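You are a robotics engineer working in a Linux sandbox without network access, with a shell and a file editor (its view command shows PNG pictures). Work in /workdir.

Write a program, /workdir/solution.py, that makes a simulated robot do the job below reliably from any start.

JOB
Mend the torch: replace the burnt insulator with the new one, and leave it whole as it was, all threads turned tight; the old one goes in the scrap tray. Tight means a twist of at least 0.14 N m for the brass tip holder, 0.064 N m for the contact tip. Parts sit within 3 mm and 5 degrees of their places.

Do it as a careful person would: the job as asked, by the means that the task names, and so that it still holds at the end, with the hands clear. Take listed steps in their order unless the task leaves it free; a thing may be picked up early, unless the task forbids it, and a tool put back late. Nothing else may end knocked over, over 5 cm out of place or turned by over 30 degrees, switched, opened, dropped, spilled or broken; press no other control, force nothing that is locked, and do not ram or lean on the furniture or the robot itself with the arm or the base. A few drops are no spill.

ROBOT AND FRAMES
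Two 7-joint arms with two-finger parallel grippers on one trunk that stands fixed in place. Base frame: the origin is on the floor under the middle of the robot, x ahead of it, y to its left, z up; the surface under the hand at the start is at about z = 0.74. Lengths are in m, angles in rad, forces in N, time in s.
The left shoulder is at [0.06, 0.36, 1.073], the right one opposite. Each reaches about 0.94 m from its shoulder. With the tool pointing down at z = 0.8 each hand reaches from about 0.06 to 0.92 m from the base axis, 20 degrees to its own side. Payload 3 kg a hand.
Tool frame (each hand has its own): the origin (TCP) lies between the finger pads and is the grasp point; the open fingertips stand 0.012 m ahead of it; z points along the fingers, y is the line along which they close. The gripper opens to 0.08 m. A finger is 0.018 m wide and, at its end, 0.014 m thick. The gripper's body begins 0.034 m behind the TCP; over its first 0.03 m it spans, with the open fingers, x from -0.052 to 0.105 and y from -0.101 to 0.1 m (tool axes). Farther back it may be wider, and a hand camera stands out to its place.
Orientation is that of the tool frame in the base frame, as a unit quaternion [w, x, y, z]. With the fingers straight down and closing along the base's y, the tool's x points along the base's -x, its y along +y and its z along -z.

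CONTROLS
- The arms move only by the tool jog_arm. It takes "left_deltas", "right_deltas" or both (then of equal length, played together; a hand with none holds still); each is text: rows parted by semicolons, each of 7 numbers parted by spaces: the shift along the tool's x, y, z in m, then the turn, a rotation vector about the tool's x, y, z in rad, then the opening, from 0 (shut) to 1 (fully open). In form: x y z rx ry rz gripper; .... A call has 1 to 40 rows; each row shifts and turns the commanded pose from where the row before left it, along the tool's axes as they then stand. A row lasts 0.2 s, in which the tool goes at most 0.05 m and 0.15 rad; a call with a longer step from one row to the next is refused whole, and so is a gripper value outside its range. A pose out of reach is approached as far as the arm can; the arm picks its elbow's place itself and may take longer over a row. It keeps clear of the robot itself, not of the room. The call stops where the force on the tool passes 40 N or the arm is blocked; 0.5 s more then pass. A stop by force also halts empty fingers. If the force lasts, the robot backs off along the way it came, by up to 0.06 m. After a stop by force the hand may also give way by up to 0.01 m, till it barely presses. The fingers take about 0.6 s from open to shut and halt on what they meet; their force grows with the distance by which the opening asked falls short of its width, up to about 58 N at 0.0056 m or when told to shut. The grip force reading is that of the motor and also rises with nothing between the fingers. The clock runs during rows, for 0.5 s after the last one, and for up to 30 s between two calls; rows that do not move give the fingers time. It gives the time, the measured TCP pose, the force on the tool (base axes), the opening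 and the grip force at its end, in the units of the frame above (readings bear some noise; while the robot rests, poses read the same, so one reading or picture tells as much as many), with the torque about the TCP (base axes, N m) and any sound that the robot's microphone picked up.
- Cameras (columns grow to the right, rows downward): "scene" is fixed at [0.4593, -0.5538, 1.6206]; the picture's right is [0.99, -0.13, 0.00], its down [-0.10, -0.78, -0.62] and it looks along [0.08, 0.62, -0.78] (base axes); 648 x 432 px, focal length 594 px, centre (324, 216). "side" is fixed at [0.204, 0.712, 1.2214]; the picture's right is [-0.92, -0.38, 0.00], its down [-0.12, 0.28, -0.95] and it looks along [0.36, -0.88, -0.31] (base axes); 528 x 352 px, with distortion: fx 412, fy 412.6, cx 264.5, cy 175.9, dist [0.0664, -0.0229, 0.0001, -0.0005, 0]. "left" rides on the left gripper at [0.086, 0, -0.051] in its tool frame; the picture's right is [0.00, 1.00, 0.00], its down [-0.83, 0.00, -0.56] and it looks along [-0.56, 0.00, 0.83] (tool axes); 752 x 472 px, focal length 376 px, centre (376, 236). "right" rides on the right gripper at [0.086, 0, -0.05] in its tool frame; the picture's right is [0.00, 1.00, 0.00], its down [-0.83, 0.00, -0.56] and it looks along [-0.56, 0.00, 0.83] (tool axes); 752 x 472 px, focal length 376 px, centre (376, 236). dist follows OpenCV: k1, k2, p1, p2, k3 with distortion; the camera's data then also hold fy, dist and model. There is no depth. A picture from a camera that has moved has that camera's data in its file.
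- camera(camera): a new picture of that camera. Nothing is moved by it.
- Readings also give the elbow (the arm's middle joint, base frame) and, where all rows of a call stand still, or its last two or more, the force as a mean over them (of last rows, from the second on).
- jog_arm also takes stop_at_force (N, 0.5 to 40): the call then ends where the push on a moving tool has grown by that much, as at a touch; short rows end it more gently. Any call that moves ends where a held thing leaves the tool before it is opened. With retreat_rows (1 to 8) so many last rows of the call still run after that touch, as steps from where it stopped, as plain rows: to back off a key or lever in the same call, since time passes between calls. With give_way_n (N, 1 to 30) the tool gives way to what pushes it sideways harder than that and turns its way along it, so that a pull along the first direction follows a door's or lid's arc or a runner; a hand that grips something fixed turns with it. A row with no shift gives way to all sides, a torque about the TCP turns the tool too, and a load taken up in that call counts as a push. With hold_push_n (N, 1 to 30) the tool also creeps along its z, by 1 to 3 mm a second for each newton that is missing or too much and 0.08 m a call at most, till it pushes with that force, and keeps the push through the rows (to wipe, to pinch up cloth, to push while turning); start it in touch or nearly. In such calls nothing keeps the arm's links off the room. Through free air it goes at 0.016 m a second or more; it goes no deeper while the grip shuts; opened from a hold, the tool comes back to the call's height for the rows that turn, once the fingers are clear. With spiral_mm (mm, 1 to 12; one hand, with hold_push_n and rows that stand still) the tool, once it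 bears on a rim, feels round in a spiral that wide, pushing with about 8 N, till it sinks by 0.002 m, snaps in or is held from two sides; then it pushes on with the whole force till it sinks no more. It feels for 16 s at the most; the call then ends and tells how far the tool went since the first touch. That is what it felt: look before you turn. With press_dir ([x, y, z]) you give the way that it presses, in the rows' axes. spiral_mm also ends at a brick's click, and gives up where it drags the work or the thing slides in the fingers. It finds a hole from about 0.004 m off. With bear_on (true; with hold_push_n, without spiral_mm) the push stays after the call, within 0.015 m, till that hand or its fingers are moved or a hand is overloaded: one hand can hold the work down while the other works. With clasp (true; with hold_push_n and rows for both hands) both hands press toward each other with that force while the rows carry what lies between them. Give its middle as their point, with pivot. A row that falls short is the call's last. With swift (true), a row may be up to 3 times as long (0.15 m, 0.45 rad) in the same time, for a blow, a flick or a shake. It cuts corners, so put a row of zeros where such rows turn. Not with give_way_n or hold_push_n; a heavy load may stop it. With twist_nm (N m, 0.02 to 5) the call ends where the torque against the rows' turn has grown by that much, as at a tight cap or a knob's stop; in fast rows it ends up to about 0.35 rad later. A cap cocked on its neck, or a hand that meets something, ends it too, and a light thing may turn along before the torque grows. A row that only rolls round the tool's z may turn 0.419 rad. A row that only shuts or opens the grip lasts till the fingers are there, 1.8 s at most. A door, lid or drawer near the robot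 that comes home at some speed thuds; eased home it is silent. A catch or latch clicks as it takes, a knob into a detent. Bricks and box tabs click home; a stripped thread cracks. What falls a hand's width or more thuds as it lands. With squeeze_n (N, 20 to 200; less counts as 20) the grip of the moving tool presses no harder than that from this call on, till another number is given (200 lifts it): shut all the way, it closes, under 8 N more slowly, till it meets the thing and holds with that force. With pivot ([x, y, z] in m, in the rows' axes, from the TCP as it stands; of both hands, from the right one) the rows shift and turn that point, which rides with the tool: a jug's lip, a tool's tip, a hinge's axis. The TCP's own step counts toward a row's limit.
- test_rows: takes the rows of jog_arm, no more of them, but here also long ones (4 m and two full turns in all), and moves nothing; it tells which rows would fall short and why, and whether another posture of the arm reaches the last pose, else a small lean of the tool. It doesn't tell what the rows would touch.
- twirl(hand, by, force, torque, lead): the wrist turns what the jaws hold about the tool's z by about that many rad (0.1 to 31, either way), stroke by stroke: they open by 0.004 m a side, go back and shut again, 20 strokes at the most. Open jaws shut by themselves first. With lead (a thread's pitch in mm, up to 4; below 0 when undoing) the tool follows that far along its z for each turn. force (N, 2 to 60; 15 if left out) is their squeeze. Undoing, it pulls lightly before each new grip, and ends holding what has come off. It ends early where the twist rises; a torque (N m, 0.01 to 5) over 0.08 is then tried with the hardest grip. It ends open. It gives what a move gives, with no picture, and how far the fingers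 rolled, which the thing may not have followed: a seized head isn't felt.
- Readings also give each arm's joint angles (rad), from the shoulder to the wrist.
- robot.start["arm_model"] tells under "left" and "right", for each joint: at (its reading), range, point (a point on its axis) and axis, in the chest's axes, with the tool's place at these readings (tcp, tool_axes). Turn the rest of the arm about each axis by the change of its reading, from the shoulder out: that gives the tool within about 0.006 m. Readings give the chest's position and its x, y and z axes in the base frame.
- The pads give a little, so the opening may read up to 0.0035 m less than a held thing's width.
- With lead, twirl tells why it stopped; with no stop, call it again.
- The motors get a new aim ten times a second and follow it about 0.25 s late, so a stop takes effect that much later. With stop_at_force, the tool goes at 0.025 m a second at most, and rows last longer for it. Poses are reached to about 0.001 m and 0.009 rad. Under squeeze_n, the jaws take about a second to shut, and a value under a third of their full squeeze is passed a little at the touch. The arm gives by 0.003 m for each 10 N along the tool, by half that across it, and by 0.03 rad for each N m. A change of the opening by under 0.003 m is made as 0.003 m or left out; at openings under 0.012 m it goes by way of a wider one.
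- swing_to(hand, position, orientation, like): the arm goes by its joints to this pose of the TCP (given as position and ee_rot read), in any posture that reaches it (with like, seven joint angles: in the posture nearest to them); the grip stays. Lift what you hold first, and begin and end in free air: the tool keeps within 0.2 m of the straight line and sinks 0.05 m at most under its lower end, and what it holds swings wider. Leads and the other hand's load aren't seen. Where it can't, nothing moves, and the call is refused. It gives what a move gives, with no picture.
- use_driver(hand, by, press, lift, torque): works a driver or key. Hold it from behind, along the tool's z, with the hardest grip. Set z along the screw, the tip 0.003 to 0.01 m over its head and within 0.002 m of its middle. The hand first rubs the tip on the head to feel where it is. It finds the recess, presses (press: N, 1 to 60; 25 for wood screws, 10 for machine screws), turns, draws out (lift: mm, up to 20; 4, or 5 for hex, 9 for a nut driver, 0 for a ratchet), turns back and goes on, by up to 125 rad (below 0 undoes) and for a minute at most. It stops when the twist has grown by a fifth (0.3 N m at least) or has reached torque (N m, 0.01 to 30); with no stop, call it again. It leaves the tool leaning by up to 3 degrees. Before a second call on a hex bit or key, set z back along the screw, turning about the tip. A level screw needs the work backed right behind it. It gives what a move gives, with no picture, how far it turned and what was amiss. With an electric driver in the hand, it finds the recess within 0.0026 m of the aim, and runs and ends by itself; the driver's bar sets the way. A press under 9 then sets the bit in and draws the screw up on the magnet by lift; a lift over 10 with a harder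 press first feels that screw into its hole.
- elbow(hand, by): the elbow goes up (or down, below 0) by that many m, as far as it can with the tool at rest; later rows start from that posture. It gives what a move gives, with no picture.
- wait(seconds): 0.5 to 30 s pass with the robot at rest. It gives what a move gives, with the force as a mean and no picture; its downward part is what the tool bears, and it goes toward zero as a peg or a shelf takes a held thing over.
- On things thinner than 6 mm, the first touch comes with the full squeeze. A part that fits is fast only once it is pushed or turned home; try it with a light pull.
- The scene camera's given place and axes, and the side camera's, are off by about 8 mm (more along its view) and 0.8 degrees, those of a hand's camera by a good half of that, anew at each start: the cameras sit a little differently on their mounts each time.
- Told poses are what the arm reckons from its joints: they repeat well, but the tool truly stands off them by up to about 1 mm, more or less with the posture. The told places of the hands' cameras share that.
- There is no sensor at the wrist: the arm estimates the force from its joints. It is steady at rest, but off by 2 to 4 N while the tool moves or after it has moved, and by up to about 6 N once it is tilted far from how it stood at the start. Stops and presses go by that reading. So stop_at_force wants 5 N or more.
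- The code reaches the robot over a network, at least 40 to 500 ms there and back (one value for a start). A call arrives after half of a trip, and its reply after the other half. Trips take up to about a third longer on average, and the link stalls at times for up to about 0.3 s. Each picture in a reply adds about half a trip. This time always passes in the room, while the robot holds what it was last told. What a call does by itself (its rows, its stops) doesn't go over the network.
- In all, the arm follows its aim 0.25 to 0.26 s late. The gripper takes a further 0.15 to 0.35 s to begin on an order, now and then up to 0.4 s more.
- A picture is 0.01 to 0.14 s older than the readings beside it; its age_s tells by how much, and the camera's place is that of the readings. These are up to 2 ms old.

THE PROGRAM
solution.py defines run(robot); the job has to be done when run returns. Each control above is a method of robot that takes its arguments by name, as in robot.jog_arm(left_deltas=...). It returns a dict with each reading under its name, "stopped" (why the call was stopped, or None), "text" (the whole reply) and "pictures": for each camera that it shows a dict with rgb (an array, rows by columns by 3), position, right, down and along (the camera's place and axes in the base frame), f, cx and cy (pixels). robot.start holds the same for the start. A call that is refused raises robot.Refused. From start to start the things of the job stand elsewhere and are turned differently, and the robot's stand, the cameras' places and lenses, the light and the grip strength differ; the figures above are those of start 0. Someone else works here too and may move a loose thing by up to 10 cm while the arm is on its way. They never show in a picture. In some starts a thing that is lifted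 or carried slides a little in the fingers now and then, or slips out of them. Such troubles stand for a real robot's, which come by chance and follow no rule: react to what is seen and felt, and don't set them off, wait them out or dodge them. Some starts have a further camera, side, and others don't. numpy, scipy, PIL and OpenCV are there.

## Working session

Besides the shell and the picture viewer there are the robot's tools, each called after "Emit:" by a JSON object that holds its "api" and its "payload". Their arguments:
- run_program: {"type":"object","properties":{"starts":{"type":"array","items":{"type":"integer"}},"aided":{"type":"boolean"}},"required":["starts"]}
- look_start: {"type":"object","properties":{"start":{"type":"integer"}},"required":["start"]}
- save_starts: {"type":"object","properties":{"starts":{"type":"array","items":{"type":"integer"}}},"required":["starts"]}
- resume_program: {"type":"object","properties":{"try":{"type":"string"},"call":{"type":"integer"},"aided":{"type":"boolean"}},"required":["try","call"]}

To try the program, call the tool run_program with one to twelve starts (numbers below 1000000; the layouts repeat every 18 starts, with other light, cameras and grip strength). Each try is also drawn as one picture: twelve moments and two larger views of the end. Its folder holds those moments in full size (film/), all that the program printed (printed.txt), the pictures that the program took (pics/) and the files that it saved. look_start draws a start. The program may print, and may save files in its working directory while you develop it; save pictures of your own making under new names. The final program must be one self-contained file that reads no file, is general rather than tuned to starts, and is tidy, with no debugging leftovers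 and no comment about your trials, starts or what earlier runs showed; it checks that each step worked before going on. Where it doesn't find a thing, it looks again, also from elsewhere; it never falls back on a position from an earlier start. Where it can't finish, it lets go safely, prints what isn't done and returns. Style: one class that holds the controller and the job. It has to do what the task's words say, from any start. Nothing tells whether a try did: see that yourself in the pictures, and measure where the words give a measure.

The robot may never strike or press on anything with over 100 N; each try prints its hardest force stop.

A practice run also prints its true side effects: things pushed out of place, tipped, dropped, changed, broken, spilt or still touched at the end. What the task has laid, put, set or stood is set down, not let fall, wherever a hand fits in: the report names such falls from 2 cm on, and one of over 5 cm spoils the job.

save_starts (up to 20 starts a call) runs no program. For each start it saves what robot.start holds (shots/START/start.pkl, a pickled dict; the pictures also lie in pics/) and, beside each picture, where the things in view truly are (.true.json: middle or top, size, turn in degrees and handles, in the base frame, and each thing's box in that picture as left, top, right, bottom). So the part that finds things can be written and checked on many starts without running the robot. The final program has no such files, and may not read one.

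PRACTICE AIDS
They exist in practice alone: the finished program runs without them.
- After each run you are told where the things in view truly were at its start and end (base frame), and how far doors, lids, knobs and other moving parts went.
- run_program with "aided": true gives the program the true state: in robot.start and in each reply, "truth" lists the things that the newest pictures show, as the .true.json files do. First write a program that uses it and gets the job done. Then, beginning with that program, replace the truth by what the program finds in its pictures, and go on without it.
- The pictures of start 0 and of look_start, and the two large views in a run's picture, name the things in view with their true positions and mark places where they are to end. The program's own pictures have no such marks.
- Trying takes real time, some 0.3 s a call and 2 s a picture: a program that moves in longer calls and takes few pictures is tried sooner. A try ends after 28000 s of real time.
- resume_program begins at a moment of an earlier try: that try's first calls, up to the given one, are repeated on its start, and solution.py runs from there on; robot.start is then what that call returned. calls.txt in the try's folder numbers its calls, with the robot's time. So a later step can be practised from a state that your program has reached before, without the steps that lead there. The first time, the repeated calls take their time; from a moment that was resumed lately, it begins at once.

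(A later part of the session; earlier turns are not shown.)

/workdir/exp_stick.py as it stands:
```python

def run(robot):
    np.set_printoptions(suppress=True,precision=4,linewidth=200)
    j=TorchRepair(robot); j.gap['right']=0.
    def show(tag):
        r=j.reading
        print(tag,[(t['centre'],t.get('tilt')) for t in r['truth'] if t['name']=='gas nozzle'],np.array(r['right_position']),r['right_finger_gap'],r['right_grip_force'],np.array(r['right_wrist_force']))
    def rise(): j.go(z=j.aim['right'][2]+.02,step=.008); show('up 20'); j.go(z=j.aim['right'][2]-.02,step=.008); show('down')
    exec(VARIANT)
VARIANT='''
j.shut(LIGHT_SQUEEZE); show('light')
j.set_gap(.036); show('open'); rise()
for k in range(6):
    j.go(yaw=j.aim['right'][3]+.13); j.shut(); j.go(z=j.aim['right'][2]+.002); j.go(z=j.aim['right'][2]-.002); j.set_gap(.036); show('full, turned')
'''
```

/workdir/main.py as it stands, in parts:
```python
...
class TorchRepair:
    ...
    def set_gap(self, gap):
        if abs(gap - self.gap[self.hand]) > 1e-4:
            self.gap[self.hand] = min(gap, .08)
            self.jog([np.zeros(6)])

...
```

```bash
cd /workdir; sed -n 420,860p main.py
```

```text
        """Where the lines of sight through these pixels meet a height."""
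        origin, axes = self.camera(view)
        rays = np.insert((np.asarray(pixels, float) - view.centre) / view.focal, 2, 1, axis=-1) @ axes.T
        return origin + rays * (z - origin[2]) / rays[..., 2:].clip(None, -1e-3)

    @staticmethod
    def in_view(view, pixels):
        return map_coordinates(view.inside, [pixels[..., 1], pixels[..., 0]], order=0) > 0

    @staticmethod
    def sample(image, pixels):
        return map_coordinates(image, [pixels[..., 1], pixels[..., 0]], order=1, mode="nearest")

    @staticmethod
    def mask(view, colour):
        low, high = np.array(COLOURS[colour]).T
        return ((view.tint > low) & (view.tint < high)).all(-1) * view.clear

    def share(self, views, colour, points):
        """For each row of points, the share that shows this colour, averaged over the views."""
        shares = []
        for view in views:
            pixels = self.project(view, points)
            seen = self.sample(self.mask(view, colour).astype(np.float32), pixels) * self.in_view(view, pixels)
            shares.append(seen.mean(-1))
        return np.mean(shares, axis=0)

    def patches(self, view, colour, z, join=3):
        """The outlines of this colour's patches, laid on a height, largest first; and whether each is wholly seen."""
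        mask = cv2.morphologyEx(self.mask(view, colour), cv2.MORPH_OPEN, np.ones((2, 2)))
        mask = cv2.morphologyEx(mask, cv2.MORPH_CLOSE, np.ones((join, join)))
        found = []
        for contour in cv2.findContours(mask, cv2.RETR_EXTERNAL, cv2.CHAIN_APPROX_SIMPLE)[0]:
            if cv2.contourArea(contour) > 25:
                outline = self.on_level(view, contour[:, 0], z)[:, :2].astype(np.float32)
                found.append(SimpleNamespace(outline=outline, area=cv2.contourArea(outline), pixels=contour[:, 0],
                                             whole=self.in_view(view, contour[:, 0]).all()))
        return sorted(found, key=lambda patch: -patch.area)

    def find_box(self, views, colour, z, half):
        """The frame (x, y, heading of its length) of the patch most like a rectangle of this colour and size, or None."""
        best, least = None, .025
        for view in views:
            for patch in self.patches(view, colour, z, join=7)[:3]:
                centre, size, angle = cv2.minAreaRect(patch.outline)
                misfit = np.abs(np.sort(size)[::-1] - 2 * np.array(half)).max()
                if patch.whole and misfit < least:
                    best, least = np.array([*centre, np.radians(angle + (90 if size[1] > size[0] else 0))]), misfit
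        return best

    def from_above(self, view, image, height=0.):
        """An image of this view, laid on the map of the table."""
        return cv2.remap(image, self.project(view, MAP + height * UP).astype(np.float32), None, cv2.INTER_LINEAR)

    def overviews(self, poses):
        """Pictures of the table from these poses, each with a map of what has changed since the first from there."""
        self.use("right")
        views = []
        for pose in poses:
            self.unwind(pose)
            self.set_gap(.08)
            view = self.look()
            tints, first = (self.from_above(each, each.tint * np.float32([1, 1, .3]), .01)
                            for each in (view, self.first_views.setdefault(pose, view)))
            shifted = [np.roll(first, shift, (0, 1)) for shift in product((-1, 0, 1), repeat=2)]
            view.changed = np.min([np.linalg.norm(tints - old, axis=-1) for old in shifted], axis=0) > .1
            views.append(view)
        if poses is OVERVIEWS[0]:
            bare = np.max([self.from_above(view, self.mask(view, "table")) for view in views], axis=0)
            self.bare = CELL * cv2.distanceTransform(cv2.medianBlur(bare, 3), cv2.DIST_L2, 5)
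        return views

    # ------------------------------------------------------------------ the fixed things

    def find_torch(self, views):
        """The place of the torch's axis, where two views agree on a copper column, or None."""
        grid = np.mgrid[.3:.95:.003, -.5:.4:.003]
        places = grid.reshape(2, -1).T
        columns = np.stack([np.insert(places, 2, z, axis=1) for z in np.linspace(.875, .92, 6)], axis=1)
        shares = np.sort([self.share([view], "copper", columns) for view in views], axis=0)[-2:].sum(0)
        smooth = cv2.GaussianBlur(shares.reshape(grid.shape[1:]), (0, 0), 2)
        return places[np.argmax(smooth)] if shares.max() > 1.3 else None

    def find_heading(self, views, axis):
        """The way from the torch's axis to its clamp: the one in which its plate covers the table."""
        headings = np.radians(np.arange(-180, 180, 1))
        shares = []
        for spread in (-.004, .004):
            points, normals = self.rectangle((0, 0, 0), PLATE_AHEAD, PLATE_HALF, PLATE_TOP)
            turned = (points + spread * normals) @ Rotation.from_euler("Z", -headings[:, None]).as_matrix()
            shares.append(self.share(views, "table", turned + [*axis, 0]))
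        return headings[np.argmax(shares[1] - shares[0])]

    def rectangle(self, frame, ahead, half, z):
        """Points along the sides of a level rectangle, and their outward normals."""
        points, normals = [], []
        for axis in (0, 1):
            for sign in (-1, 1):
                for offset in np.arange(.005 - half[1 - axis], half[1 - axis] - .004, .005):
                    local = np.roll([sign * half[axis], offset], axis)
                    points.append([*self.point_on(frame, ahead + local[0], local[1]), z])
                    normals.append([*self.point_on((0, 0, frame[2]), *np.roll([sign, 0], axis)), 0])
        return np.array(points), np.array(normals)

    def outlines(self, rack, torch=None):
        """Edges to fit: points, outward normals, colour channel, and +1 where the inside is the brighter."""
        points, normals = self.rectangle(rack, 0, RACK_HALF, RACK_TOP)
        ends = np.abs(normals[:, :2] @ self.point_on((0, 0, rack[2]), 1)) > .5
        edges = [(points[some], normals[some], 2, 1) for some in (~ends, ends)]
        if torch is not None:
            edges += [(*self.rectangle(torch[2:], PLATE_AHEAD, PLATE_HALF, PLATE_TOP), 2, 1),
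                      (CIRCLE * MOUTH_RADIUS + [*torch[:2], TORCH_TOP], CIRCLE, 0, -1)]
        return edges

    def trace(self, view, points, normals, channel, sign, reach):
        """Looks for the edge within reach of each point. Gives which were found, where, and the normals there."""
        pixels = self.project(view, points)
        tangents = self.project(view, points + 1e-4 * np.cross([0, 0, 1], normals)) - pixels
        across = tangents[:, ::-1] * [1, -1] / np.linalg.norm(tangents, axis=1, keepdims=True).clip(1e-9)
        across *= np.sign(((self.project(view, points + 1e-4 * normals) - pixels) * across).sum(1, keepdims=True))
        seen = np.flatnonzero(self.in_view(view, pixels))
        if not len(seen):
            return seen, pixels[seen], across[seen]
        distance = np.median(np.linalg.norm(points[seen] - view.origin, axis=1))
        limit = max(2.5, reach * view.focal / distance)
        steps = np.arange(-limit - 2, limit + 2.01, .25)
        profiles = self.sample(view.rgb[..., channel], pixels[seen, None] + steps[:, None] * across[seen, None])
        slopes = (-4 * sign * gaussian_filter1d(profiles, 3, axis=1, order=1))[:, 8:-8]
        peak = slopes.argmax(1)
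        good = (slopes.max(1) > 5) & (peak > 0) & (peak < slopes.shape[1] - 1)
        seen, peak, slopes = seen[good], peak[good], slopes[good]
        before, at, after = (slopes[np.arange(len(peak)), peak + shift] for shift in (-1, 0, 1))
        offsets = steps[8 + peak] + .125 * (before - after) / np.minimum(before - 2 * at + after, -1e-9)
        return seen, pixels[seen] + offsets[:, None] * across[seen], across[seen]

    def adjust(self, views, reaches, state, free):
        """Fits the first `free` values of the state to the edges in these views, and counts the points that then fit.

        The state is the camera's mount (6), the rack (3) and, if given, the nozzle's mouth (2) and the torch's plate (3).
        """
        state = np.array(state)

        def edges_at(values):
            values = np.r_[values, state[free:]]
            return self.outlines(values[6:9], values[9:] if len(values) > 9 else None)

        def errors(values):
            edges = edges_at(values)
            return [((self.project(view, edges[kind][0][seen], values[:6]) - pixels) * across).sum(1)
                    for view, kind, seen, pixels, across in traces]

        for reach in reaches:
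            traces = [(view, kind, *self.trace(view, *edge, reach))
                      for view in views for kind, edge in enumerate(edges_at(state[:free]))]
            state[:free] = least_squares(lambda values: np.r_[np.concatenate(errors(values)), values[:6] / .005],
                                         state[:free], loss="cauchy", f_scale=.5, x_scale=1e-3, max_nfev=15).x
            self.mount[self.hand] = state[:6].copy()
        fitting = np.zeros(4)
        for (_, kind, *_), error in zip(traces, errors(state[:free])):
            fitting[kind] += (np.abs(error) < 1).sum()
        return state, fitting

    def find_mouth(self, views, near):
        """The middle of the nozzle's mouth: a bright rim round a dark bore."""
        centres = np.mgrid[-.014:.0141:.0005, -.014:.0141:.0005].reshape(2, -1).T + near
        contrast = np.zeros(len(centres))
        for view in views:
            for radius, sign in ((MOUTH_RADIUS + .001, 1), (MOUTH_RADIUS - .001, -1)):
                pixels = self.project(view, np.insert(centres, 2, TORCH_TOP, axis=1)[:, None] + radius * CIRCLE)
                contrast += sign * self.sample(np.log(view.rgb[..., 0] + 10), pixels).mean(1)
        return centres[np.argmax(contrast)]

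    def survey(self):
        """Finds the torch and the rack, roughly and then exactly; feels by how much the arm's heights are off there."""
        self.hand = "left"
        views = []
        for poses in OVERVIEWS:
            views += self.overviews(poses)
            axis, rack = self.find_torch(views), self.find_box(views, "blue", RACK_TOP, RACK_HALF)
            if axis is not None and rack is not None:
                break
        else:
            raise RuntimeError("the torch and its rack were not found")
        self.torch, self.rack = np.r_[axis, self.find_heading(views, axis)], rack
        self.note_scenery(views)
        for turn in (0, .4):
            over_torch = [self.look((*axis, .985, self.bearing("right", axis) + yaw - turn, 0))
                          for yaw in (-.9, .4, 1.6, 2.8)]
            over_rack = [self.look((*rack[:2], .95, self.bearing("right", rack) + yaw - turn, 0)) for yaw in (3.1, 1.6, 0)]
            close = over_torch + over_rack
            rack = self.find_box(views + close, "blue", RACK_TOP, RACK_HALF)
            state, _ = self.adjust(close + views, (.012, .008, .005, .003, .002), np.r_[np.zeros(6), rack], 9)
            mouth = self.find_mouth(over_torch, axis)
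            state = np.r_[state, mouth, mouth, self.find_heading(close, mouth)]
            state, fitting = self.adjust(close, (.002, .001, .001), state, len(state))
            if (fitting > (140, 12, 100, 60)).all():
                break
        else:
            raise RuntimeError("the torch and its rack could not be measured")
        self.rack, self.axis, self.torch = state[6:9], state[9:11], state[11:]
        ends = np.array([[*self.point_on(self.rack, sign * RACK_HOLE), RACK_TOP] for sign in (1, -1)])
        brightness = sum(self.sample(view.tint[..., 2], self.project(view, ends)) for view in over_rack[::2])
        self.rack[2] += np.pi * (brightness[0] > brightness[1])
        self.note_scenery(views)
        self.places[NEW] = SimpleNamespace(foot=next(self.likely_spots(views, NEW)), axis=UP)
        self.sag = np.clip(self.feel(NOZZLE), -.002, .003)

    def work_with(self, hand):
        """Changes hands; the left camera's mount is first fitted to the torch and the rack, known by now."""
        self.use(hand)
        if not self.mount[hand].any():
            place = (min(self.torch[0], .62), self.torch[1] + .08)
            views = [self.look((*place, 1.03, yaw, 0)) for yaw in (-.2, -1.4, -2.6)]
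            self.adjust(views, (.009, .006, .004, .002, .0015), np.r_[np.zeros(6), self.rack, self.axis, self.torch], 6)

    def note_scenery(self, views):
        """Notes the tray, the green label plate and the leaflet, as far as these views show them."""
        tray = self.find_box(views, "red", TRAY_RIM - .004, TRAY_HALF)
        if tray is not None:
            self.tray = tray
            self.scenery["tray"] = [self.block(tray, 0, 0, TRAY_HALF, TRAY_FLOOR)] + [
                wall for sign in (-1, 1) for wall in (
                    self.block(tray, sign * TRAY_HALF[0], 0, (.005, TRAY_HALF[1]), TRAY_RIM + .003),
                    self.block(tray, 0, sign * TRAY_HALF[1], (TRAY_HALF[0], .005), TRAY_RIM + .003))]
        labels = [patch for view in views for patch in self.patches(view, "green", TABLE + .004, join=7)[:1]
                  if patch.whole and patch.area > .001]
        if labels:
            centre, size, angle = cv2.minAreaRect(sorted(labels, key=lambda patch: patch.area)[len(labels) // 2].outline)
            self.scenery["label"] = [(*centre, np.radians(angle), size[0] / 2, size[1] / 2, .003, TABLE + .007),
                                     (*centre, 0, 0, 0, .016, TABLE + .014)]
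        self.note_leaflet(views)

    def note_leaflet(self, views):
        """The leaflet leans back from the straight edge of its paper that is nearest to the torch."""
        feet = []
        for patch in [patch for view in views for patch in self.patches(view, "paper", TABLE)[:1] if patch.area > .03]:
            corners = cv2.approxPolyDP(cv2.convexHull(patch.outline), .006, True)[:, 0].astype(float)
            for first, second in zip(corners, np.roll(corners, -1, axis=0)):
                middle, across = (first + second) / 2, (second - first)[::-1] * [-1, 1]
                back = across * np.sign(across @ (corners.mean(0) - middle))
                if .15 < np.linalg.norm(back) < 2.2 * LEAFLET_HALF and back @ (middle - self.torch[:2]) > 0:
                    merit = np.linalg.norm(back) / 2 - np.linalg.norm(middle - self.torch[:2])
                    feet.append((merit, (*middle, np.arctan2(back[1], back[0]))))
        if feet:
            frame = max(feet)[1]
            offsets = np.arange(-.35, .35, .004)
            margin = np.array([[(*self.point_on(frame, depth, offset), TABLE + depth / LEAFLET_SLOPE)
                                for depth in (.002, .004, .006)] for offset in offsets])
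            paper = offsets[self.share(views, "paper", margin) > .15]
            low, high = (paper.min(), paper.max()) if len(paper) else (0, 0)
            half = max(LEAFLET_HALF, 2 * LEAFLET_HALF - (high - low) / 2) + .005
            depths = (-.004, .012, .03, .05, .08, .145)
            self.scenery["leaflet"] = [self.block(frame, .15, (low + high) / 2, (.15 - front, half),
                                                  TABLE + .005 + back / LEAFLET_SLOPE)
                                       for front, back in zip(depths, depths[1:])]

    # ------------------------------------------------------------------ matching a part's shape

    @staticmethod
    @lru_cache
    def sketch(part):
        """Points on a part's edges about its middle (x toward the eye, z along its axis) and the edges' directions;
        then, for every 5 degrees between its axis and the line of sight, how much edge each point shows."""
        heights, radii = np.array(part.rims).T
        points, ways = [], []
        for height, radius in (*part.rims, *zip((0, heights[-1]), part.bores)):
            for angle in np.linspace(0, 2 * np.pi, int(2 * np.pi * radius / .003), endpoint=False):
                points.append([radius * np.cos(angle), radius * np.sin(angle), height])
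                ways.append([-.003 * np.sin(angle), .003 * np.cos(angle), 0])
        for height, side in product(np.arange(.0012, heights[-1], .002), (-1, 1)):
            below, above = np.interp([height - 1e-5, height + 1e-5], heights, radii)
            points.append([0, side * below, height])
            ways.append([0, side * (above - below) * 100, .002])
        points, ways = np.array(points), np.array(ways)
        slants = np.radians(np.arange(0, 181, 5))
        sights = np.column_stack([np.sin(slants), 0 * slants, np.cos(slants)])
        rays = points[:, None] + sights[:, None, None] * np.geomspace(.001, .06, 20)[:, None]
        inside = np.hypot(rays[..., 0], rays[..., 1]) < np.interp(rays[..., 2], heights, radii, left=0, right=0) - .0002
        weights = ~inside.any(-1) * np.linalg.norm(np.cross(ways, sights[:, None]), axis=-1)
        return points - heights[-1] / 2 * UP, ways, weights / weights.sum(1, keepdims=True)

    @staticmethod
    def edge_map(view):
        """For each pixel the direction of the edge there, as cosine and sine of twice its angle; zero where none is."""
        logs = cv2.GaussianBlur(np.log(view.rgb + 10), (0, 0), .8)
        dx, dy = (cv2.Sobel(logs, cv2.CV_32F, *order, scale=1 / 8) for order in ((1, 0), (0, 1)))
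        strength = cv2.dilate((dx * dx + dy * dy).mean(-1), np.ones((3, 3))) + .02 ** 2
        return np.dstack([(dy * dy - dx * dx).mean(-1), -2 * (dx * dy).mean(-1)]) * (view.clear / strength)[..., None]

    def drawing(self, view, part, middles, axes):
        """The pixels and weighted directions of the part's edges, for each way it may lie."""
        points, ways, weights = self.sketch(part)
        sights = self.unit(self.camera(view)[0] - middles)
        aside = self.unit(np.cross(axes, sights + 1e-6))
        frames = np.stack([np.cross(aside, axes), aside, axes], axis=1)
        places = middles[:, None] + points @ frames
        pixels = self.project(view, places)
        dx, dy = np.moveaxis(self.unit(self.project(view, places + ways @ frames / 10) - pixels), -1, 0)
        slants = np.degrees(np.arccos((sights * axes).sum(1).clip(-1, 1)))
        return pixels, np.dstack([dx * dx - dy * dy, 2 * dx * dy]) * weights[np.rint(slants / 5).astype(int), :, None]

    @staticmethod
    def unit(vectors):
        return vectors / np.linalg.norm(vectors, axis=-1, keepdims=True).clip(1e-12)

    def likeness(self, views, blur, part, middles, axes):
        """For each way the part may lie, the share of its edges that the views show."""
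        total = 0
        for view in views:
            pixels, strokes = self.drawing(view, part, middles, axes)
            found = cv2.remap(view.edges[blur], pixels.astype(np.float32), None, cv2.INTER_LINEAR)
            total = total + (found * strokes).sum((1, 2))
        return total / len(views)

    def guesses(self, views, part, near):
        """The eight most promising ways (middle, axis) for the part to lie near a place."""
        ups, turns = np.linspace(-1, 1, 400), np.arange(400) * np.pi * (3 - np.sqrt(5))
        axes = np.column_stack([np.sqrt(1 - ups ** 2) * np.cos(turns), np.sqrt(1 - ups ** 2) * np.sin(turns), ups])
        grid = np.mgrid[-18:19, -18:19, -12:13].reshape(3, -1).T * .0015 + near
        scores = np.zeros((len(axes), len(grid)), np.float32)
        for view in views:
            pixels, strokes = self.drawing(view, part, np.tile(near, (len(axes), 1)), axes)
            offsets = np.rint((pixels - self.project(view, near)) / 2).astype(int)
            reach = np.abs(offsets).max()
            centres = np.rint(self.project(view, grid) / 2).astype(int)
            corner = centres.min(0)
            window = cv2.warpAffine(view.edges[0][::2, ::2], np.c_[np.eye(2), reach - corner],
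                                    (centres.max(0) - corner + 2 * reach + 1).tolist())
            columns, rows = (centres - corner).T
            for score, offset, stroke in zip(scores, offsets + reach, strokes):
                stamp = np.zeros((2 * reach + 1, 2 * reach + 1, 2), np.float32)
                np.add.at(stamp, (offset[:, 1], offset[:, 0]), stroke)
                score += cv2.matchTemplate(window, stamp, cv2.TM_CCORR)[rows, columns]
        heights, radii = np.array(part.rims).T
        lowest = ((heights - heights[-1] / 2) * axes[:, 2:] - radii * np.hypot(axes[:, :1], axes[:, 1:2])).min(1)
        scores[lowest[:, None] + grid[:, 2] < TABLE - .005] = -1
        for other, place in self.places.items():
            scores[:, np.linalg.norm(grid - self.middle(other, place), axis=1) < .012] = -1
        guesses = []
        for index in np.argsort(-scores.max(1)):
            middle, axis = grid[scores[index].argmax()], axes[index]
            if all(axis @ old_axis < .94 or np.linalg.norm(middle - old) > .004 for old, old_axis in guesses):
                guesses.append((middle, axis))
                if len(guesses) == 8:
                    break
        return guesses

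    def refine(self, views, part, middle, axis, shift=.0015, turn=.08):
        """Homes in on the best likeness near a guess. Gives that likeness, the middle and the axis."""
        noise = np.random.default_rng(0).normal(size=(15, 2, 100, 3)) * .83 ** np.arange(15)[:, None, None, None]
        for count, (shifts, turns) in enumerate(noise):
            middles, axes = middle + shifts * shift, self.unit(axis + turns * turn)
            likeness = self.likeness(views, count // 5, part, middles, axes)
            best = np.argsort(-likeness)[:8]
            middle, axis = middles[best].mean(0), self.unit(axes[best].mean(0))
        return likeness[best].mean(), middle, axis

    def match(self, views, part, near):
        """The place (foot, axis) near here that looks most like the part, and whether it stands upright; or None."""
        for view in views:
            edges = self.edge_map(view)
            view.edges = [cv2.GaussianBlur(edges, (0, 0), 1.5), cv2.GaussianBlur(edges, (0, 0), .7), edges]
        fits = [self.refine(views, part, *guess) for guess in self.guesses(views, part, near)]
        likeness, middle, axis = max(fits, key=lambda fit: fit[0])
        half = part.rims[-1][0] / 2
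        if part.bores[0] == part.bores[1] and axis[2] < 0:
            axis = -axis
        upright = axis[2] > np.cos(.12)
        if upright:
            _, middle, axis = self.refine(views, part, middle, UP, .001, 0)
        points = self.rim_points(part, middle - half * axis, axis)
        if likeness < .35 or self.share(views, part.colour, middle + .8 * (points - middle)) < .15:
            return None
        floors = [TABLE] + [block[6] for block in self.obstacles()
                            if self.room(np.array([[*middle[:2], block[6] - .0005]]), [block])[0] < .002]
        step = min(np.array(floors) - points[:, 2].min(), key=abs)
        rests = abs(step) < .005
        return SimpleNamespace(foot=middle - half * axis + rests * step * UP, axis=axis, upright=upright and rests)

    # ------------------------------------------------------------------ loose parts

    @staticmethod
    def width(part):
        return 2 * part.rims[0][1]

    @staticmethod
    def profile(part):
        """Heights all along a part, and its radius at each."""
        heights = np.arange(.0005, part.rims[-1][0], .001)
        return heights, np.interp(heights, *np.array(part.rims).T)

    @staticmethod
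    def middle(part, place):
        return place.foot + part.rims[-1][0] / 2 * place.axis

    def hidden(self, eye, points, blocks):
        """The share of these points that the blocks hide from the eye."""
        lines = points[:, None] + np.linspace(0, 1, 120)[1:, None] * (eye - points)[:, None]
        return (self.room(lines, blocks) < 0).any(1).mean()

    def likely_spots(self, views, part):
        """The three places at which these views most agree on a patch of the part's colour, above all a new one."""
        known = [self.rim_points(other, place.foot, place.axis) for other, place in self.places.items()]
        known.append(np.vstack([[*self.axis, z] + .015 * CIRCLE for z in (.83, TORCH_TOP)]))
        maps = []
        for view in views:
            unknown = view.clear * self.apart_from(view, known, 2).astype(np.float32)
            coloured = self.from_above(view, unknown * self.mask(view, part.colour), .01)
            weights = coloured * .04 + view.changed * (coloured + .12 * self.from_above(view, unknown, .01))
            maps.append(cv2.GaussianBlur(weights, (0, 0), .008 / CELL) - cv2.GaussianBlur(weights, (0, 0), .03 / CELL))
        table = cv2.fillConvexPoly(np.zeros_like(self.bare), cv2.convexHull(cv2.findNonZero(self.bare // .02)), 1)
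        table *= self.room(MAP + .001 * UP, self.scenery.get("leaflet", [])) > -.01
        evidence = np.sqrt(np.clip(maps, 0, None)).mean(0) * table
        for _ in range(3):
            spot = MAP[np.unravel_index(evidence.argmax(), evidence.shape)]
            evidence[np.linalg.norm(MAP - spot, axis=-1) < .03] = 0
            yield spot

    def leads(self, part):
        """Places where the part may lie: where it was last seen, then what looks like it from above."""
        if part in self.places:
            yield self.middle(part, self.places.pop(part))
        for poses in OVERVIEWS:
            views = self.overviews(poses)
            self.note_scenery(views)
            for spot in self.likely_spots(views, part):
                yield spot + (.012 + part.rims[-1][0] / 4) * UP

    def viewpoints(self, middle):
        """The hand and two poses from which it sees a place closely, from two sides, with little in the way."""
        rim = middle + .014 * np.array([[1, 0, 0], [0, 1, 0], [-1, 0, 0], [0, -1, 0], [0, 0, .5]])
        tall = [block for block in self.obstacles() if block[6] > TRAY_RIM]
        choices = [(np.inf, self.hand, [])]
        for hand in SHOULDER:
            poses = np.array([(0, 0, 0, yaw, lean) for yaw in YAWS[::3] for lean in (-.3, 0, .3)] * 2)
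            distances = np.repeat([.16, .22], len(poses) // 2)
            axes = self.rotation(poses)
            eyes = middle - distances[:, None] * (axes @ [-.56, 0, .83])
            poses[:, :3] = eyes - axes @ [.086, 0, -.051]
            usable = self.reachable(hand, poses) & (poses[:, 2] > 2 * middle[2] - TABLE + .04)
            usable &= self.clearance(hand, poses - [0, 0, .01, 0, 0], .08) > .015
```

```bash
cd /workdir; sed -n 860,1293p main.py
```

```text
            usable &= self.clearance(hand, poses - [0, 0, .01, 0, 0], .08) > .015
            if usable.sum() > 1:
                poses, eyes, distances = poses[usable], eyes[usable], distances[usable]
                costs = np.array([4 * self.hidden(eye, rim, tall) for eye in eyes]) + 4 * distances + .3 * np.abs(poses[:, 4])
                sights = self.unit(eyes - middle)
                pairs = (costs + costs[:, None] + 4 * np.clip(sights @ sights.T - .7, 0, None)
                         + .05 * np.abs(poses[:, 3] - poses[:, 3, None]))
                pair = poses[list(np.unravel_index(pairs.argmin(), pairs.shape))]
                choices.append((pairs.min() + .8 * (hand == "left"), hand, pair))
        return min(choices, key=lambda choice: choice[0])[1:]

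    def locate(self, part):
        """Searches the table for a loose part and measures how it lies."""
        for near in self.leads(part):
            hand, poses = self.viewpoints(near)
            if len(poses):
                self.work_with(hand)
                self.travel(poses[0])
                self.set_gap(.08)
                place = self.match([self.look(pose) for pose in poses], part, near)
                if place:
                    return place
        raise RuntimeError(f"the {part.name} was not found")

    def holds(self, part, axis):
        """Ways for the pads to hold a part whose axis lies so in the tool: its foot in the tool, its width, a cost."""
        heights, radii = self.profile(part)
        bulge = .001 + .65 * radii[:, None] * np.abs(axis[::-1])
        for height, aside in product(heights[1::3], (0, -.005, .005)):
            foot = np.array([aside, 0, .007]) - height * axis
            line = foot + heights[:, None] * axis
            radius = radii[(np.abs(line[:, 0]) - bulge[:, 0] < .009) & (line[:, 2] - bulge[:, 2] < FINGERTIP)].max()
            on_pads = (np.abs(line[:, 0]) < .009) & (line[:, 2] > -.009) & (line[:, 2] < FINGERTIP)
            contact = (on_pads & (radii > radius - .0008)).sum()
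            if contact > 3 and (line[:, 2] - radii * abs(axis[0])).min() > -.030:
                yield foot, 2 * radius, .0004 * max(0, 9 - contact) + .3 * abs(aside) + .02 * abs(height - heights.mean())

    def standing(self, part, foot, axis):
        """The lean at which to put down a part held like this, upright or else lying; and how far that is from upright."""
        axes = self.rotation(np.column_stack([np.zeros((len(LEANS), 4)), LEANS]))[:, 2]
        room = (self.hand_points(.03) @ axes.T).min(0) - (self.rim_points(part, foot, axis) @ axes.T).min(0)
        tilts = np.arccos((axes @ axis).clip(-1, 1))
        topples = tilts > .7 * np.arctan2(self.width(part), part.rims[-1][0])
        tilts[topples] = .8 + np.abs(tilts[topples] - np.pi / 2) / 2
        best = np.argmin(tilts + 100 * np.clip(.0015 - room, 0, None) + 5 * (room < .0005))
        return LEANS[best], tilts[best]

    def square_grasps(self, part, place):
        """Grasps across the part's axis, each as pose, finger gap, cost, width, slack and whether it is the usual one."""
        across = np.arctan2(place.axis[1], place.axis[0])
        groups = [YAWS] if abs(place.axis[2]) > np.cos(.2) else [[across + turns * np.pi] for turns in range(-2, 3)]
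        for yaws, lean in product(groups, LEANS):
            axes = self.rotation([(0, 0, 0, yaw, lean) for yaw in yaws])
            axis = self.unit(place.axis @ axes[0] * [1, 0, 1])
            holds = [(foot, width, .003 + cost + .003 * abs(lean) + .01 * self.standing(part, foot, axis)[1])
                     for foot, width, cost in self.holds(part, axis)]
            if place.upright and lean == 0:
                holds.append((part.grip * UP, self.width(part), 0))
            for (foot, width, cost), (spare, penalty) in product(holds, ((.012, 0), (.007, .004), (.004, .009))):
                for yaw, position in zip(yaws, place.foot - axes @ foot):
                    yield *position, yaw, lean, round(width + spare, 3), cost + penalty, width, SLACK, cost == 0

    def rough_grasps(self, part, place):
        """Grasps from any side, in which the part may turn: good only to get it out of a tight corner."""
        middle = self.middle(part, place)
        points = self.rim_points(part, place.foot, place.axis) - middle
        for yaw, lean in product(YAWS, LEANS[::3]):
            axes = self.rotation((0, 0, 0, yaw, lean))
            local = points @ axes
            sides = local[np.abs(local[:, 0]) < .011, 1]
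            width = np.ptp(sides)
            gap = np.ceil(width / .003 + 1.7) * .003
            cost = .011 + .003 * abs(lean) + .1 * part.rims[-1][0] * np.sin(2 * np.arccos(min(abs(place.axis @ axes[:, 1]), 1)))
            for depth, aside in product((.007, .010), (0, -.004, .004)) if gap <= .08 else ():
                position = middle + axes @ [aside, sides.min() + width / 2, -depth]
                yield *position, yaw, lean, gap, cost + depth + .3 * abs(aside), width, width - .007, False

    def plan_grasp(self, part, place, hands):
        """The hand, pose, finger gap and width with which to take a loose part; `plain` if that is its usual grip."""
        options = np.array([*self.square_grasps(part, place), *self.rough_grasps(part, place)])
        for pose in self.tried:
            options[(np.abs(options[:, :5] - pose) < (.02, .02, .02, .35, .2)).all(1), 6] += .004
        plans = []
        for least in (.0005, -.008):
            for rank, hand in enumerate(hands):
                best, merit = self.choose(hand, options[:, :5], options[:, 5], options[:, 6] + .004 * rank, .006, least)
                if best is not None:
                    gap, _, width, slack, plain = options[best, 5:]
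                    plans.append(SimpleNamespace(hand=hand, pose=options[best, :5], gap=gap, width=width, slack=slack,
                                                 plain=plain, merit=merit))
            if plans:
                return max(plans, key=lambda plan: plan.merit)
        raise RuntimeError(f"the {part.name} lies where no hand can take it")

    def pick_up(self, part, hands=("right", "left")):
        """Takes a loose part in its usual grip with the first of these hands; from a free spot if it lies awkwardly."""
        for _ in range(7):
            place = self.locate(part)
            plan = self.plan_grasp(part, place, hands)
            self.places[part] = place
            self.work_with(plan.hand)
            top = self.rim_points(part, place.foot, place.axis)[:, 2].max()
            self.travel([*plan.pose[:2], max(top, plan.pose[2]) + .03, *plan.pose[3:]])
            self.set_gap(plan.gap)
            self.tried.append(plan.pose)
            if self.take(part, plan.pose, place, plan.width, plan.slack):
                del self.places[part]
                self.go(z=plan.pose[2] + .022, step=.005)
                if part is BURNT or (plan.plain and plan.hand == hands[0]):
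                    return
                self.set_aside()
                self.tried.clear()
        raise RuntimeError(f"the {part.name} could not be picked up")

    # ------------------------------------------------------------------ taking and putting

    def take(self, part, pose, place, width=None, slack=SLACK):
        """From right above, goes down to a part and grips it. Tells whether it is in the fingers."""
        width = width or self.width(part)
        above, gap = self.aim[self.hand][2], self.gap[self.hand]
        if self.lower(pose[2], step=.004) < .003:
            axes, position = self.rotation(pose), self.measured()[:3]
            self.shut()
            if self.grips(width, slack, self.width(part)):
                width = min(max(width, self.width(part)), self.reading[self.hand + "_finger_gap"] + .003)
                self.held = SimpleNamespace(part=part, width=width, foot=(place.foot - position) @ axes,
                                            axis=place.axis @ axes)
                self.held.foot[1] -= (self.middle(part, place) - position) @ axes[:, 1]
                return True
            self.set_gap(gap)
        self.go(z=above, step=.008)
        return False

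    def let_go(self, spare=.009):
        """Takes the weight off the hand and opens it. Gives the place where the part was left."""
        pose = self.measured()
        self.go(z=pose[2])
        held, self.held = self.held, None
        self.set_gap(held.width + spare)
        axes = self.rotation(self.aim[self.hand])
        return SimpleNamespace(foot=pose[:3] + axes @ held.foot, axis=axes @ held.axis)

    def resting_poses(self, spots, floor, leans):
        """The poses, for each spot, lean and yaw, at which the held part rests on a floor with its middle over the spot."""
        poses = np.array([(*spot, floor, yaw, lean) for spot in spots for lean in leans for yaw in YAWS])
        axes = self.rotation(poses)
        poses[:, :2] -= (axes @ self.middle(self.held.part, self.held))[:, :2]
        poses[:, 2] -= (axes[:, 2] @ self.rim_points(self.held.part, self.held.foot, self.held.axis).T).min(1)
        return poses

    def set_down(self, pose, peg=False, spare=.009):
        """Sets the held part down with the hand at this pose, lets go and rises clear of it."""
        part = self.held.part
        self.carry(pose + [0, 0, .025, 0, 0])
        short = self.slip_on(pose[2] - .001) if peg else self.lower(pose[2] - .002)
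        if short > .02:
            raise RuntimeError(f"something is in the way of the {part.name}")
        place = self.places[part] = self.let_go(spare)
        place.foot[2] -= self.aim[self.hand][2] - pose[2]
        place.pose = self.aim[self.hand].copy()
        place.pose[2] = pose[2]
        self.go(z=self.rim_points(part, place.foot, place.axis)[:, 2].max() + .025, step=.008)

    def set_aside(self):
        """Stands the held part on a free spot in reach of both hands; or lays it there, its top toward the robot."""
        spots = self.bare_spots(.11, (self.aim[self.hand], .1), ((.45, -.05), .15))
        poses = np.column_stack([spots, np.tile([TABLE, 0, 0], (len(spots), 1))])
        spots = spots[self.reachable("left", poses) & self.reachable("right", poses)][::4]
        lean, _ = self.standing(self.held.part, self.held.foot, self.held.axis)
        poses = self.resting_poses(spots, TABLE, [lean])
        costs = np.arange(len(poses)) // len(YAWS) * .0005 + .003 * (self.rotation(poses) @ self.held.axis)[:, 0]
        best, _ = self.choose(self.hand, poses, self.held.width + .012, costs, .01)
        if best is None:
            raise RuntimeError(f"there is no room to set the {self.held.part.name} down")
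        self.set_down(poses[best])

    def park(self):
        """Stands the held part on its peg of the rack."""
        poses = self.resting_poses([self.point_on(self.rack, self.held.part.peg)], RACK_TOP, [0])
        best, _ = self.choose("right", poses, self.held.width + .012, 0, .012)
        if best is None:
            return self.set_aside()
        self.set_down(poses[best], peg=True)

    def fetch(self, part):
        """Takes a part from where the hand has left it."""
        place = self.places[part]
        self.use("right")
        self.travel([*place.pose[:2], place.foot[2] + part.rims[-1][0] + .025, *place.pose[3:]])
        self.set_gap(self.width(part) + .012)
        if not self.take(part, place.pose, place):
            raise RuntimeError(f"the {part.name} is not where it was left")
        del self.places[part]
        self.go(z=place.pose[2] + .022, step=.004)

    def scrap(self):
        """Stands the held part in the tray, with the other hand if this one does not reach."""
        if self.tray is None:
            raise RuntimeError("the scrap tray was not found")
        for _ in range(2):
            spots = [self.point_on(self.tray, ahead) for ahead in (0, -.02, .02)]
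            poses = self.resting_poses(spots, TRAY_FLOOR, LEANS[3:-3])
            costs = .01 * np.abs(poses[:, 4]) + .003 * (np.arange(len(poses)) >= len(poses) / 3)
            best, _ = self.choose(self.hand, poses, self.held.width + .007, costs, .006)
            if best is not None:
                break
            self.set_aside()
            self.pick_up(BURNT, ["left" if self.hand == "right" else "right"])
        else:
            raise RuntimeError("the scrap tray is out of reach")
        self.carry(poses[best] + [0, 0, .055, 0, 0])
        self.set_down(poses[best], spare=.007)
        round_it = np.r_[self.places[BURNT].foot[:2], TRAY_FLOOR] + .022 * CIRCLE
        if self.share([self.look()], "table", round_it) > .1:
            raise RuntimeError("the scrap tray is not where it was")

    # ------------------------------------------------------------------ work on the torch

    def over_torch(self, z):
        """The right hand's pose on the torch's axis."""
        return np.array([*self.axis, z, self.bearing("right", self.axis) + 1.1, 0])

    def home(self, part):
        """The height of a part's foot on the torch, as the right arm reckons it."""
        return part.home + self.sag

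    @staticmethod
    def top_under(part):
        """The top of what a part goes over on the torch."""
        return TORCH_TOP if part is NOZZLE else STUB_TOP

    def hover(self, top, gap):
        """Brings the empty right hand over the torch, clear of this height, with the fingers at a gap."""
        self.use("right")
        pose = self.over_torch(top + .022)
        if np.linalg.norm(self.aim["right"][:2] - self.axis) > .005:
            self.go(z=max(self.aim["right"][2], pose[2], TORCH_TOP + .03), step=.03)
            self.travel(self.over_torch(max(pose[2], TORCH_TOP + .03)))
        self.go(z=pose[2], step=.01)
        self.go(pose, turn=.4)
        self.reset_aim()
        self.set_gap(gap)

    def feel(self, part, above=0., force=TOUCH):
        """Bears on a part on the torch with the fingertips. Gives how far it sits above its place."""
        gap, height = part.probe
        top = max(part.home + part.rims[-1][0] + above, STUB_TOP)
        self.hover(top, gap)
        depth = .007 + (force - TOUCH) * .0003
        offset = self.lower(self.home(part) + height + FINGERTIP - depth, force=force) - depth
        self.go(z=top + .022, step=.01)
        return offset

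    def take_off(self, part, offset=0.):
        """Takes the topmost part off the torch, where it sits so far above its place."""
        foot = self.home(part) + offset
        self.hover(max(foot + part.rims[-1][0], STUB_TOP), self.width(part) + .012)
        if part is HOLDER:
            foot = self.unscrew(foot)
        pose = self.over_torch(foot + part.grip)
        if not self.take(part, pose, SimpleNamespace(foot=np.r_[self.axis, foot], axis=UP)):
            raise RuntimeError(f"the {part.name} could not be gripped on the torch")
        clear = self.top_under(part) + part.grip
        self.go(z=min(clear, pose[2] + .026), step=.003)
        self.go(z=clear + .018, step=.008)
        if self.aim["right"][2] < clear:
            raise RuntimeError(f"the {part.name} does not come off")

    def stroke(self, start, end, squeeze):
        """One turn of the wrist on the tip holder: back with open fingers, grip, and round; each to a height and yaw."""
        self.set_gap(.028)
        self.go(z=start[0], yaw=start[1], turn=.4)
        self.shut(squeeze)
        if not self.grips(self.width(HOLDER)):
            raise RuntimeError("the tip holder is not between the fingers")
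        self.go(z=end[0], yaw=end[1], turn=.4)

    def is_fast(self):
        """Tries what the fingers grip with a light pull, and tells whether it stayed."""
        z, before = self.aim[self.hand][2], self.measured()[2]
        self.go(z=z + .004, step=.002)
        rise = self.measured()[2] - before
        self.go(z=z, step=.002)
        return rise < .002

    def unscrew(self, foot):
        """Turns the tip holder off its thread and leaves it standing there. Gives the height of its foot."""
        low, high = self.bearing("right", self.axis) + YAW_RANGE["right"]
        loose = max(foot, self.home(HOLDER) + THREAD_LENGTH)
        if self.lower(foot + HOLDER.grip, step=.004) > .003:
            raise RuntimeError("the fingers could not get down to the tip holder")
        for _ in range(9):
            before, foot = foot, min(loose, foot + PITCH * (high - low) / (2 * np.pi))
            self.stroke((before + HOLDER.grip, low), (foot + HOLDER.grip, high), FULL_SQUEEZE)
            if foot == loose and not self.is_fast():
                self.set_gap(.028)
                self.hover(foot + HOLDER.rims[-1][0], .028)
                return foot
        raise RuntimeError("the tip holder does not come loose")

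    def screw_on(self):
        """Runs the tip holder, which the hand has set on its thread, down to its seat."""
        low, high = self.bearing("right", self.axis) + YAW_RANGE["right"]
        z = self.home(HOLDER) + THREAD_LENGTH + HOLDER.grip - .0015
        self.go(z=self.aim["right"][2] - .0007, yaw=low, turn=.3)
        self.let_go()
        self.hover(HOLDER.home + THREAD_LENGTH + HOLDER.rims[-1][0], .028)
        if self.lower(z, step=.004) > .003:
            raise RuntimeError("the tip holder does not sit on its thread")
        for _ in range(5):
            self.stroke((z + PITCH * (high - low) / (2 * np.pi), high), (z, low), LIGHT_SQUEEZE)
        self.shut()
        if not self.is_fast():
            raise RuntimeError("the tip holder's thread did not take")
        self.set_gap(.028)

    def tighten(self, name, z, width, twist=None):
        """Proves the twist, if one is given; then turns on till the pads slip, so that nothing backs off."""
        for count in range(5 if twist else 0):
            self.hover(TORCH_TOP, .028)
            self.lower(z, step=.004)
            self.reading = self.robot.twirl(hand="right", by=2, force=58, torque=twist, lead=PITCH * 1000)
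            proved = "rose to the torque" in str(self.reading["stopped"])
            self.aim["right"], self.aim_is_exact["right"], self.gap["right"] = self.measured(), False, 0.
            self.set_gap(.028)
            if proved:
                break
            if count == 4:
                raise RuntimeError(f"the {name} does not get tight")
        self.hover(TORCH_TOP, .028)
        self.lower(z, step=.004)
        self.shut()
        if not self.grips(width):
            raise RuntimeError(f"the {name} is not between the fingers")
        self.go(yaw=self.aim["right"][3] - 1.2, turn=.08)
        self.set_gap(.028)

    def straighten(self):
        """Squeezes the nozzle lightly from two sides, as its snap lets it lean."""
        gap = self.width(NOZZLE) + .012
        self.hover(TORCH_TOP, gap)
        self.lower(self.home(NOZZLE) + NOZZLE.grip + .008, step=.004)
        for turn in (0, np.pi / 2):
            self.go(yaw=self.aim["right"][3] - turn, turn=.3)
            self.shut(LIGHT_SQUEEZE)
            self.set_gap(gap)

    def put_on(self):
        """Sets the held part in its place on the torch, and feels whether it sits there."""
        part = self.held.part
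        pose = self.over_torch(self.home(part) + THREAD_LENGTH * (part is HOLDER))
        pose[:3] -= self.rotation(pose) @ self.held.foot
        self.carry(pose + [0, 0, self.top_under(part) + .02 - part.home, 0, 0])
        if part is NOZZLE:
            short = self.lower(pose[2])
            if short < .035:
                short = self.lower(pose[2] - .006, step=.001, force=FIRM_PUSH)
        else:
            short = self.slip_on(pose[2] - .001)
        if short > .024:
            raise RuntimeError(f"the {part.name} does not go on")
        if part is HOLDER:
            self.screw_on()
            self.tighten(part.name, self.home(part) + part.grip, self.width(part), HOLDER_TWIST)
            self.tighten("contact tip", self.home(part) + TIP_GRIP, TIP_WIDTH, TIP_TWIST)
            self.tighten(part.name, self.home(part) + part.grip, self.width(part))
        else:
            self.let_go()
        offset = self.feel(part, above=.025)
        if offset > .0015:
            offset = self.feel(part, offset, FIRM_PUSH)
        if not MISSING < offset < .0025:
            raise RuntimeError(f"the {part.name} does not sit in its place")
        if part is NOZZLE:
            self.straighten()

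    # ------------------------------------------------------------------ the job

    def recover(self, part):
        """Takes a part up again after a mishap: from the torch if it is there, or else from wherever it lies."""
        if part not in self.places:
            offset = self.feel(part, above=.05)
            if offset > MISSING:
                return self.take_off(part, offset)
        elif part is BURNT:
            self.note_scenery(self.overviews(OVERVIEWS[0]))
        self.pick_up(part)

    def back_off(self):
        """Frees the hand after a mishap, setting down what it still holds."""
        self.aim[self.hand], self.aim_is_exact[self.hand] = self.measured(), False
        if not self.held:
            self.gap[self.hand], gap = 0., self.reading[self.hand + "_finger_gap"]
            self.set_gap(gap + .008)
        on_torch = self.axis is not None and np.linalg.norm(self.aim[self.hand][:2] - self.axis) < .02
        self.go(z=max(self.aim[self.hand][2] + .03, (TORCH_TOP + .06) * on_torch), step=.008)
        if self.held:
            self.set_aside()

    def transfer(self, part, get, put):
        """Gets a part and puts it in its next place; after a mishap, finds it and tries again."""
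        self.stem, self.tried = self.top_under(part), []
        for attempt in range(5):
            try:
                if attempt:
                    self.back_off()
                (self.recover if attempt else get)(part)
                return put()
            except (RuntimeError, self.robot.Refused) as mishap:
                print(f"Mishap: {mishap}")
        raise RuntimeError(f"the {part.name} could not be brought to its place")

    def run(self):
        steps = [(f"take the {part.name} off", part, self.take_off, self.park) for part in PARKED]
        steps += [("scrap the burnt insulator", BURNT, self.take_off, self.scrap),
                  ("fit the new insulator", NEW, self.pick_up, self.put_on)]
        steps += [(f"put the {part.name} back", part, self.fetch, self.put_on) for part in PARKED[::-1]]
        try:
            self.survey()
            while steps:
                self.transfer(*steps[0][1:])
                steps.pop(0)
            print("The torch is mended and the burnt insulator is in the scrap tray.")
        except (RuntimeError, self.robot.Refused) as trouble:
            print(f"Stopped: {trouble}. Not done: {', '.join(step[0] for step in steps)}.")
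        try:
            self.back_off()
            self.travel(REST[self.hand])
        except (RuntimeError, self.robot.Refused) as trouble:
            print(f"The hand could not be withdrawn: {trouble}.")


def run(robot):
    TorchRepair(robot).run()
```

```bash
cd /workdir; python3 lg.py 26.15 85 108 nozzle | cut -c1-260; python3 - <<'E'
import re
s=open('exp_stick.py').read()
s=s[:s.index("VARIANT='''")]+"""VARIANT='''
show('start')
j.set_gap(.036); show('open')
j.set_gap(.05); show('open 50')
j.set_gap(.08); show('open 80')
j.set_gap(.04); show('open 40')
rise()
'''
"""
open('exp_stick.py','w').write(s)
E
cat main.py exp_stick.py > solution.py
```

```text
85 jog_ recover/pick_up/locate/look/travel/go    t150 r p[ 521.9 -219.4  851.4] y-2.98 F[-0.4  1.2  1.7] g80.1/0 |steel [ 590 -150  861] y-90 t0 |gas n [ 520 -222  774] y-90 t0 
86 came recover/pick_up/locate                   |steel [ 590 -150  861] y-90 t0 |gas n [ 520 -222  774] y-90 t0 
87 jog_ recover/pick_up/travel/go                t158 r p[ 521.  -219.3  928.8] y-2.99 F[0.  1.2 1.3] g80.1/0 |steel [ 590 -150  861] y-90 t0 |gas n [ 520 -222  774] y-90 t0 
88 jog_ recover/pick_up/travel/go                t163 r p[ 519.7 -222.   929.4] y0.90 F[0.8 0.8 0.5] g80.1/0 |steel [ 590 -150  861] y-90 t0 |gas n [ 520 -222  774] y-90 t0 
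89 jog_ recover/pick_up/travel/go                t164 r p[ 519.7 -221.9  839.3] y0.90 F[-1.5  1.7  1.8] g80.1/0 |steel [ 590 -150  861] y-90 t0 |gas n [ 520 -222  774] y-90 t0 
90 jog_ recover/pick_up/set_gap                  t166 r p[ 519.7 -222.1  839.3] y0.90 F[-1.5  1.5  1.5] g39.3/0 |steel [ 590 -150  861] y-90 t0 |gas n [ 520 -222  774] y-90 t0 
91 jog_ recover/pick_up/take/lower/go            t170 r p[ 519.8 -222.2  779.7] y0.90 F[-0.5  0.4  1.8] g39.3/0 |steel [ 590 -150  861] y-90 t0 |gas n [ 520 -222  774] y-90 t0 
92 jog_ recover/pick_up/take/shut                t171 r p[ 519.8 -222.3  779.9] y0.90 F[-0.4  0.6  1.9] g26.4/46 |steel [ 590 -150  861] y-90 t0 |gas n [ 520 -222  774] y-90 t0 
93 jog_ recover/pick_up/go                       t173 r p[ 519.4 -222.3  802.3] y0.90 F[-0.7  0.3 -1.1] g26.4/46 |steel [ 590 -150  861] y-90 t0 |gas n [ 519 -222  797] y-90 t0 d[0.1 0.5 0.1] 
94 jog_ park/set_down/carry/travel/go            t174 r p[ 519.7 -222.3  821.9] y0.90 F[ 0.9 -0.5 -1.2] g26.4/46 |steel [ 590 -150  861] y-90 t0 |gas n [ 520 -222  817] y-90 t0 d[-0.4 -0.1 -0.3] 
95 jog_ park/set_down/carry/travel/go            t176 r p[ 589.5 -480.1  822.3] y0.60 F[ 0.6  2.2 -0.2] g26.4/45 |steel [ 590 -150  861] y-90 t0 |gas n [ 589 -480  817] y-107 t0 d[0.4 0.4 0.1] 
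96 jog_ park/set_down/carry/travel/go            t177 r p[ 589.5 -480.2  816.7] y0.60 F[ 1.  -0.3  0.8] g26.4/46 |steel [ 590 -150  861] y-90 t0 |gas n [ 590 -480  811] y-107 t0 d[-0.5 -0.1  0.5] 
97 jog_ park/set_down/slip_on/lower/go           t181 r p[ 590.1 -479.9  791.9] y0.60 F[-0.1  0.6  2.8] g26.4/46 |steel [ 590 -150  861] y-90 t0 |gas n [ 590 -480  786] y-107 t0 d[ 0.2 -0.   0.7] 
98 jog_ park/set_down/let_go/go                  t182 r p[ 590.1 -479.9  791.9] y0.60 F[0.3 0.2 2.2] g26.4/46 |steel [ 590 -150  861] y-90 t0 |gas n [ 590 -480  786] y-107 t0 d[ 0.2 -0.   0.7] 
99 jog_ park/set_down/let_go/set_gap             t183 r p[ 590.  -479.8  791.8] y0.60 F[-0.2  0.6  1.6] g36.4/0 |steel [ 590 -150  861] y-90 t0 |gas n [ 592 -483  787] y-107 t4 
100 jog_ park/set_down/go                        t185 r p[ 588.9 -479.8  845.1] y0.60 F[ 0.6 -0.3 -1. ] g36.4/0 |steel [ 590 -150  861] y-90 t0 |gas n [ 592 -484  840] y-107 t1 
101 jog_ take_off/hover/go                       t187 r p[ 588.9 -479.8  965.5] y0.60 F[ 0.9 -0.8  0.7] g36.4/0 |steel [ 590 -150  861] y-90 t0 |gas n [ 594 -533  758] y44 t103 
102 jog_ take_off/hover/travel/go                t190 r p[ 589.8 -149.7  965.5] y1.47 F[-0.4 -0.4  0.9] g36.4/0 |steel [ 590 -150  861] y-90 t0 |gas n [ 403 -704  754] y43 t90 
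103 jog_ take_off/hover/go                       t191 r p[ 589.7 -150.   956.6] y1.47 F[0.1 0.3 2.5] g36.4/0 |steel [ 590 -150  861] y-90 t0 |gas n [ 397 -709  754] y43 t90 
104 jog_ take_off/hover/go                       t192 r p[ 589.7 -150.   956.6] y1.47 F[-0.1  0.3  2.1] g36.4/0 |steel [ 590 -150  861] y-90 t0 |gas n [ 397 -709  754] y43 t90 
105 jog_ take_off/hover/set_gap                  t193 r p[ 589.7 -150.   956.6] y1.47 F[-0.1  0.4  2.2] g31.3/0 |steel [ 590 -150  861] y-90 t0 |gas n [ 397 -709  754] y43 t90 
106 jog_ take_off/unscrew/lower/go               t196 r p[ 590.4 -150.3  905.5] y1.47 F[-1.5  1.1  2.1] g31.3/0 |steel [ 590 -150  861] y-90 t0 |gas n [ 397 -709  754] y43 t90 
107 jog_ take_off/unscrew/stroke/set_gap         t198 r p[ 589.6 -150.6  905.1] y1.47 F[-1.2  0.2  1.7] g28.2/0 |steel [ 590 -150  861] y-90 t0 |gas n [ 397 -709  754] y43 t90 
108 jog_ take_off/unscrew/stroke/go              t200 r p[ 589.6 -150.3  905.1] y-1.38 F[-0.6 -0.5  1.2] g28.2/0 |steel [ 590 -150  861] y-90 t0 |gas n [ 397 -709  754] y43 t90 
```

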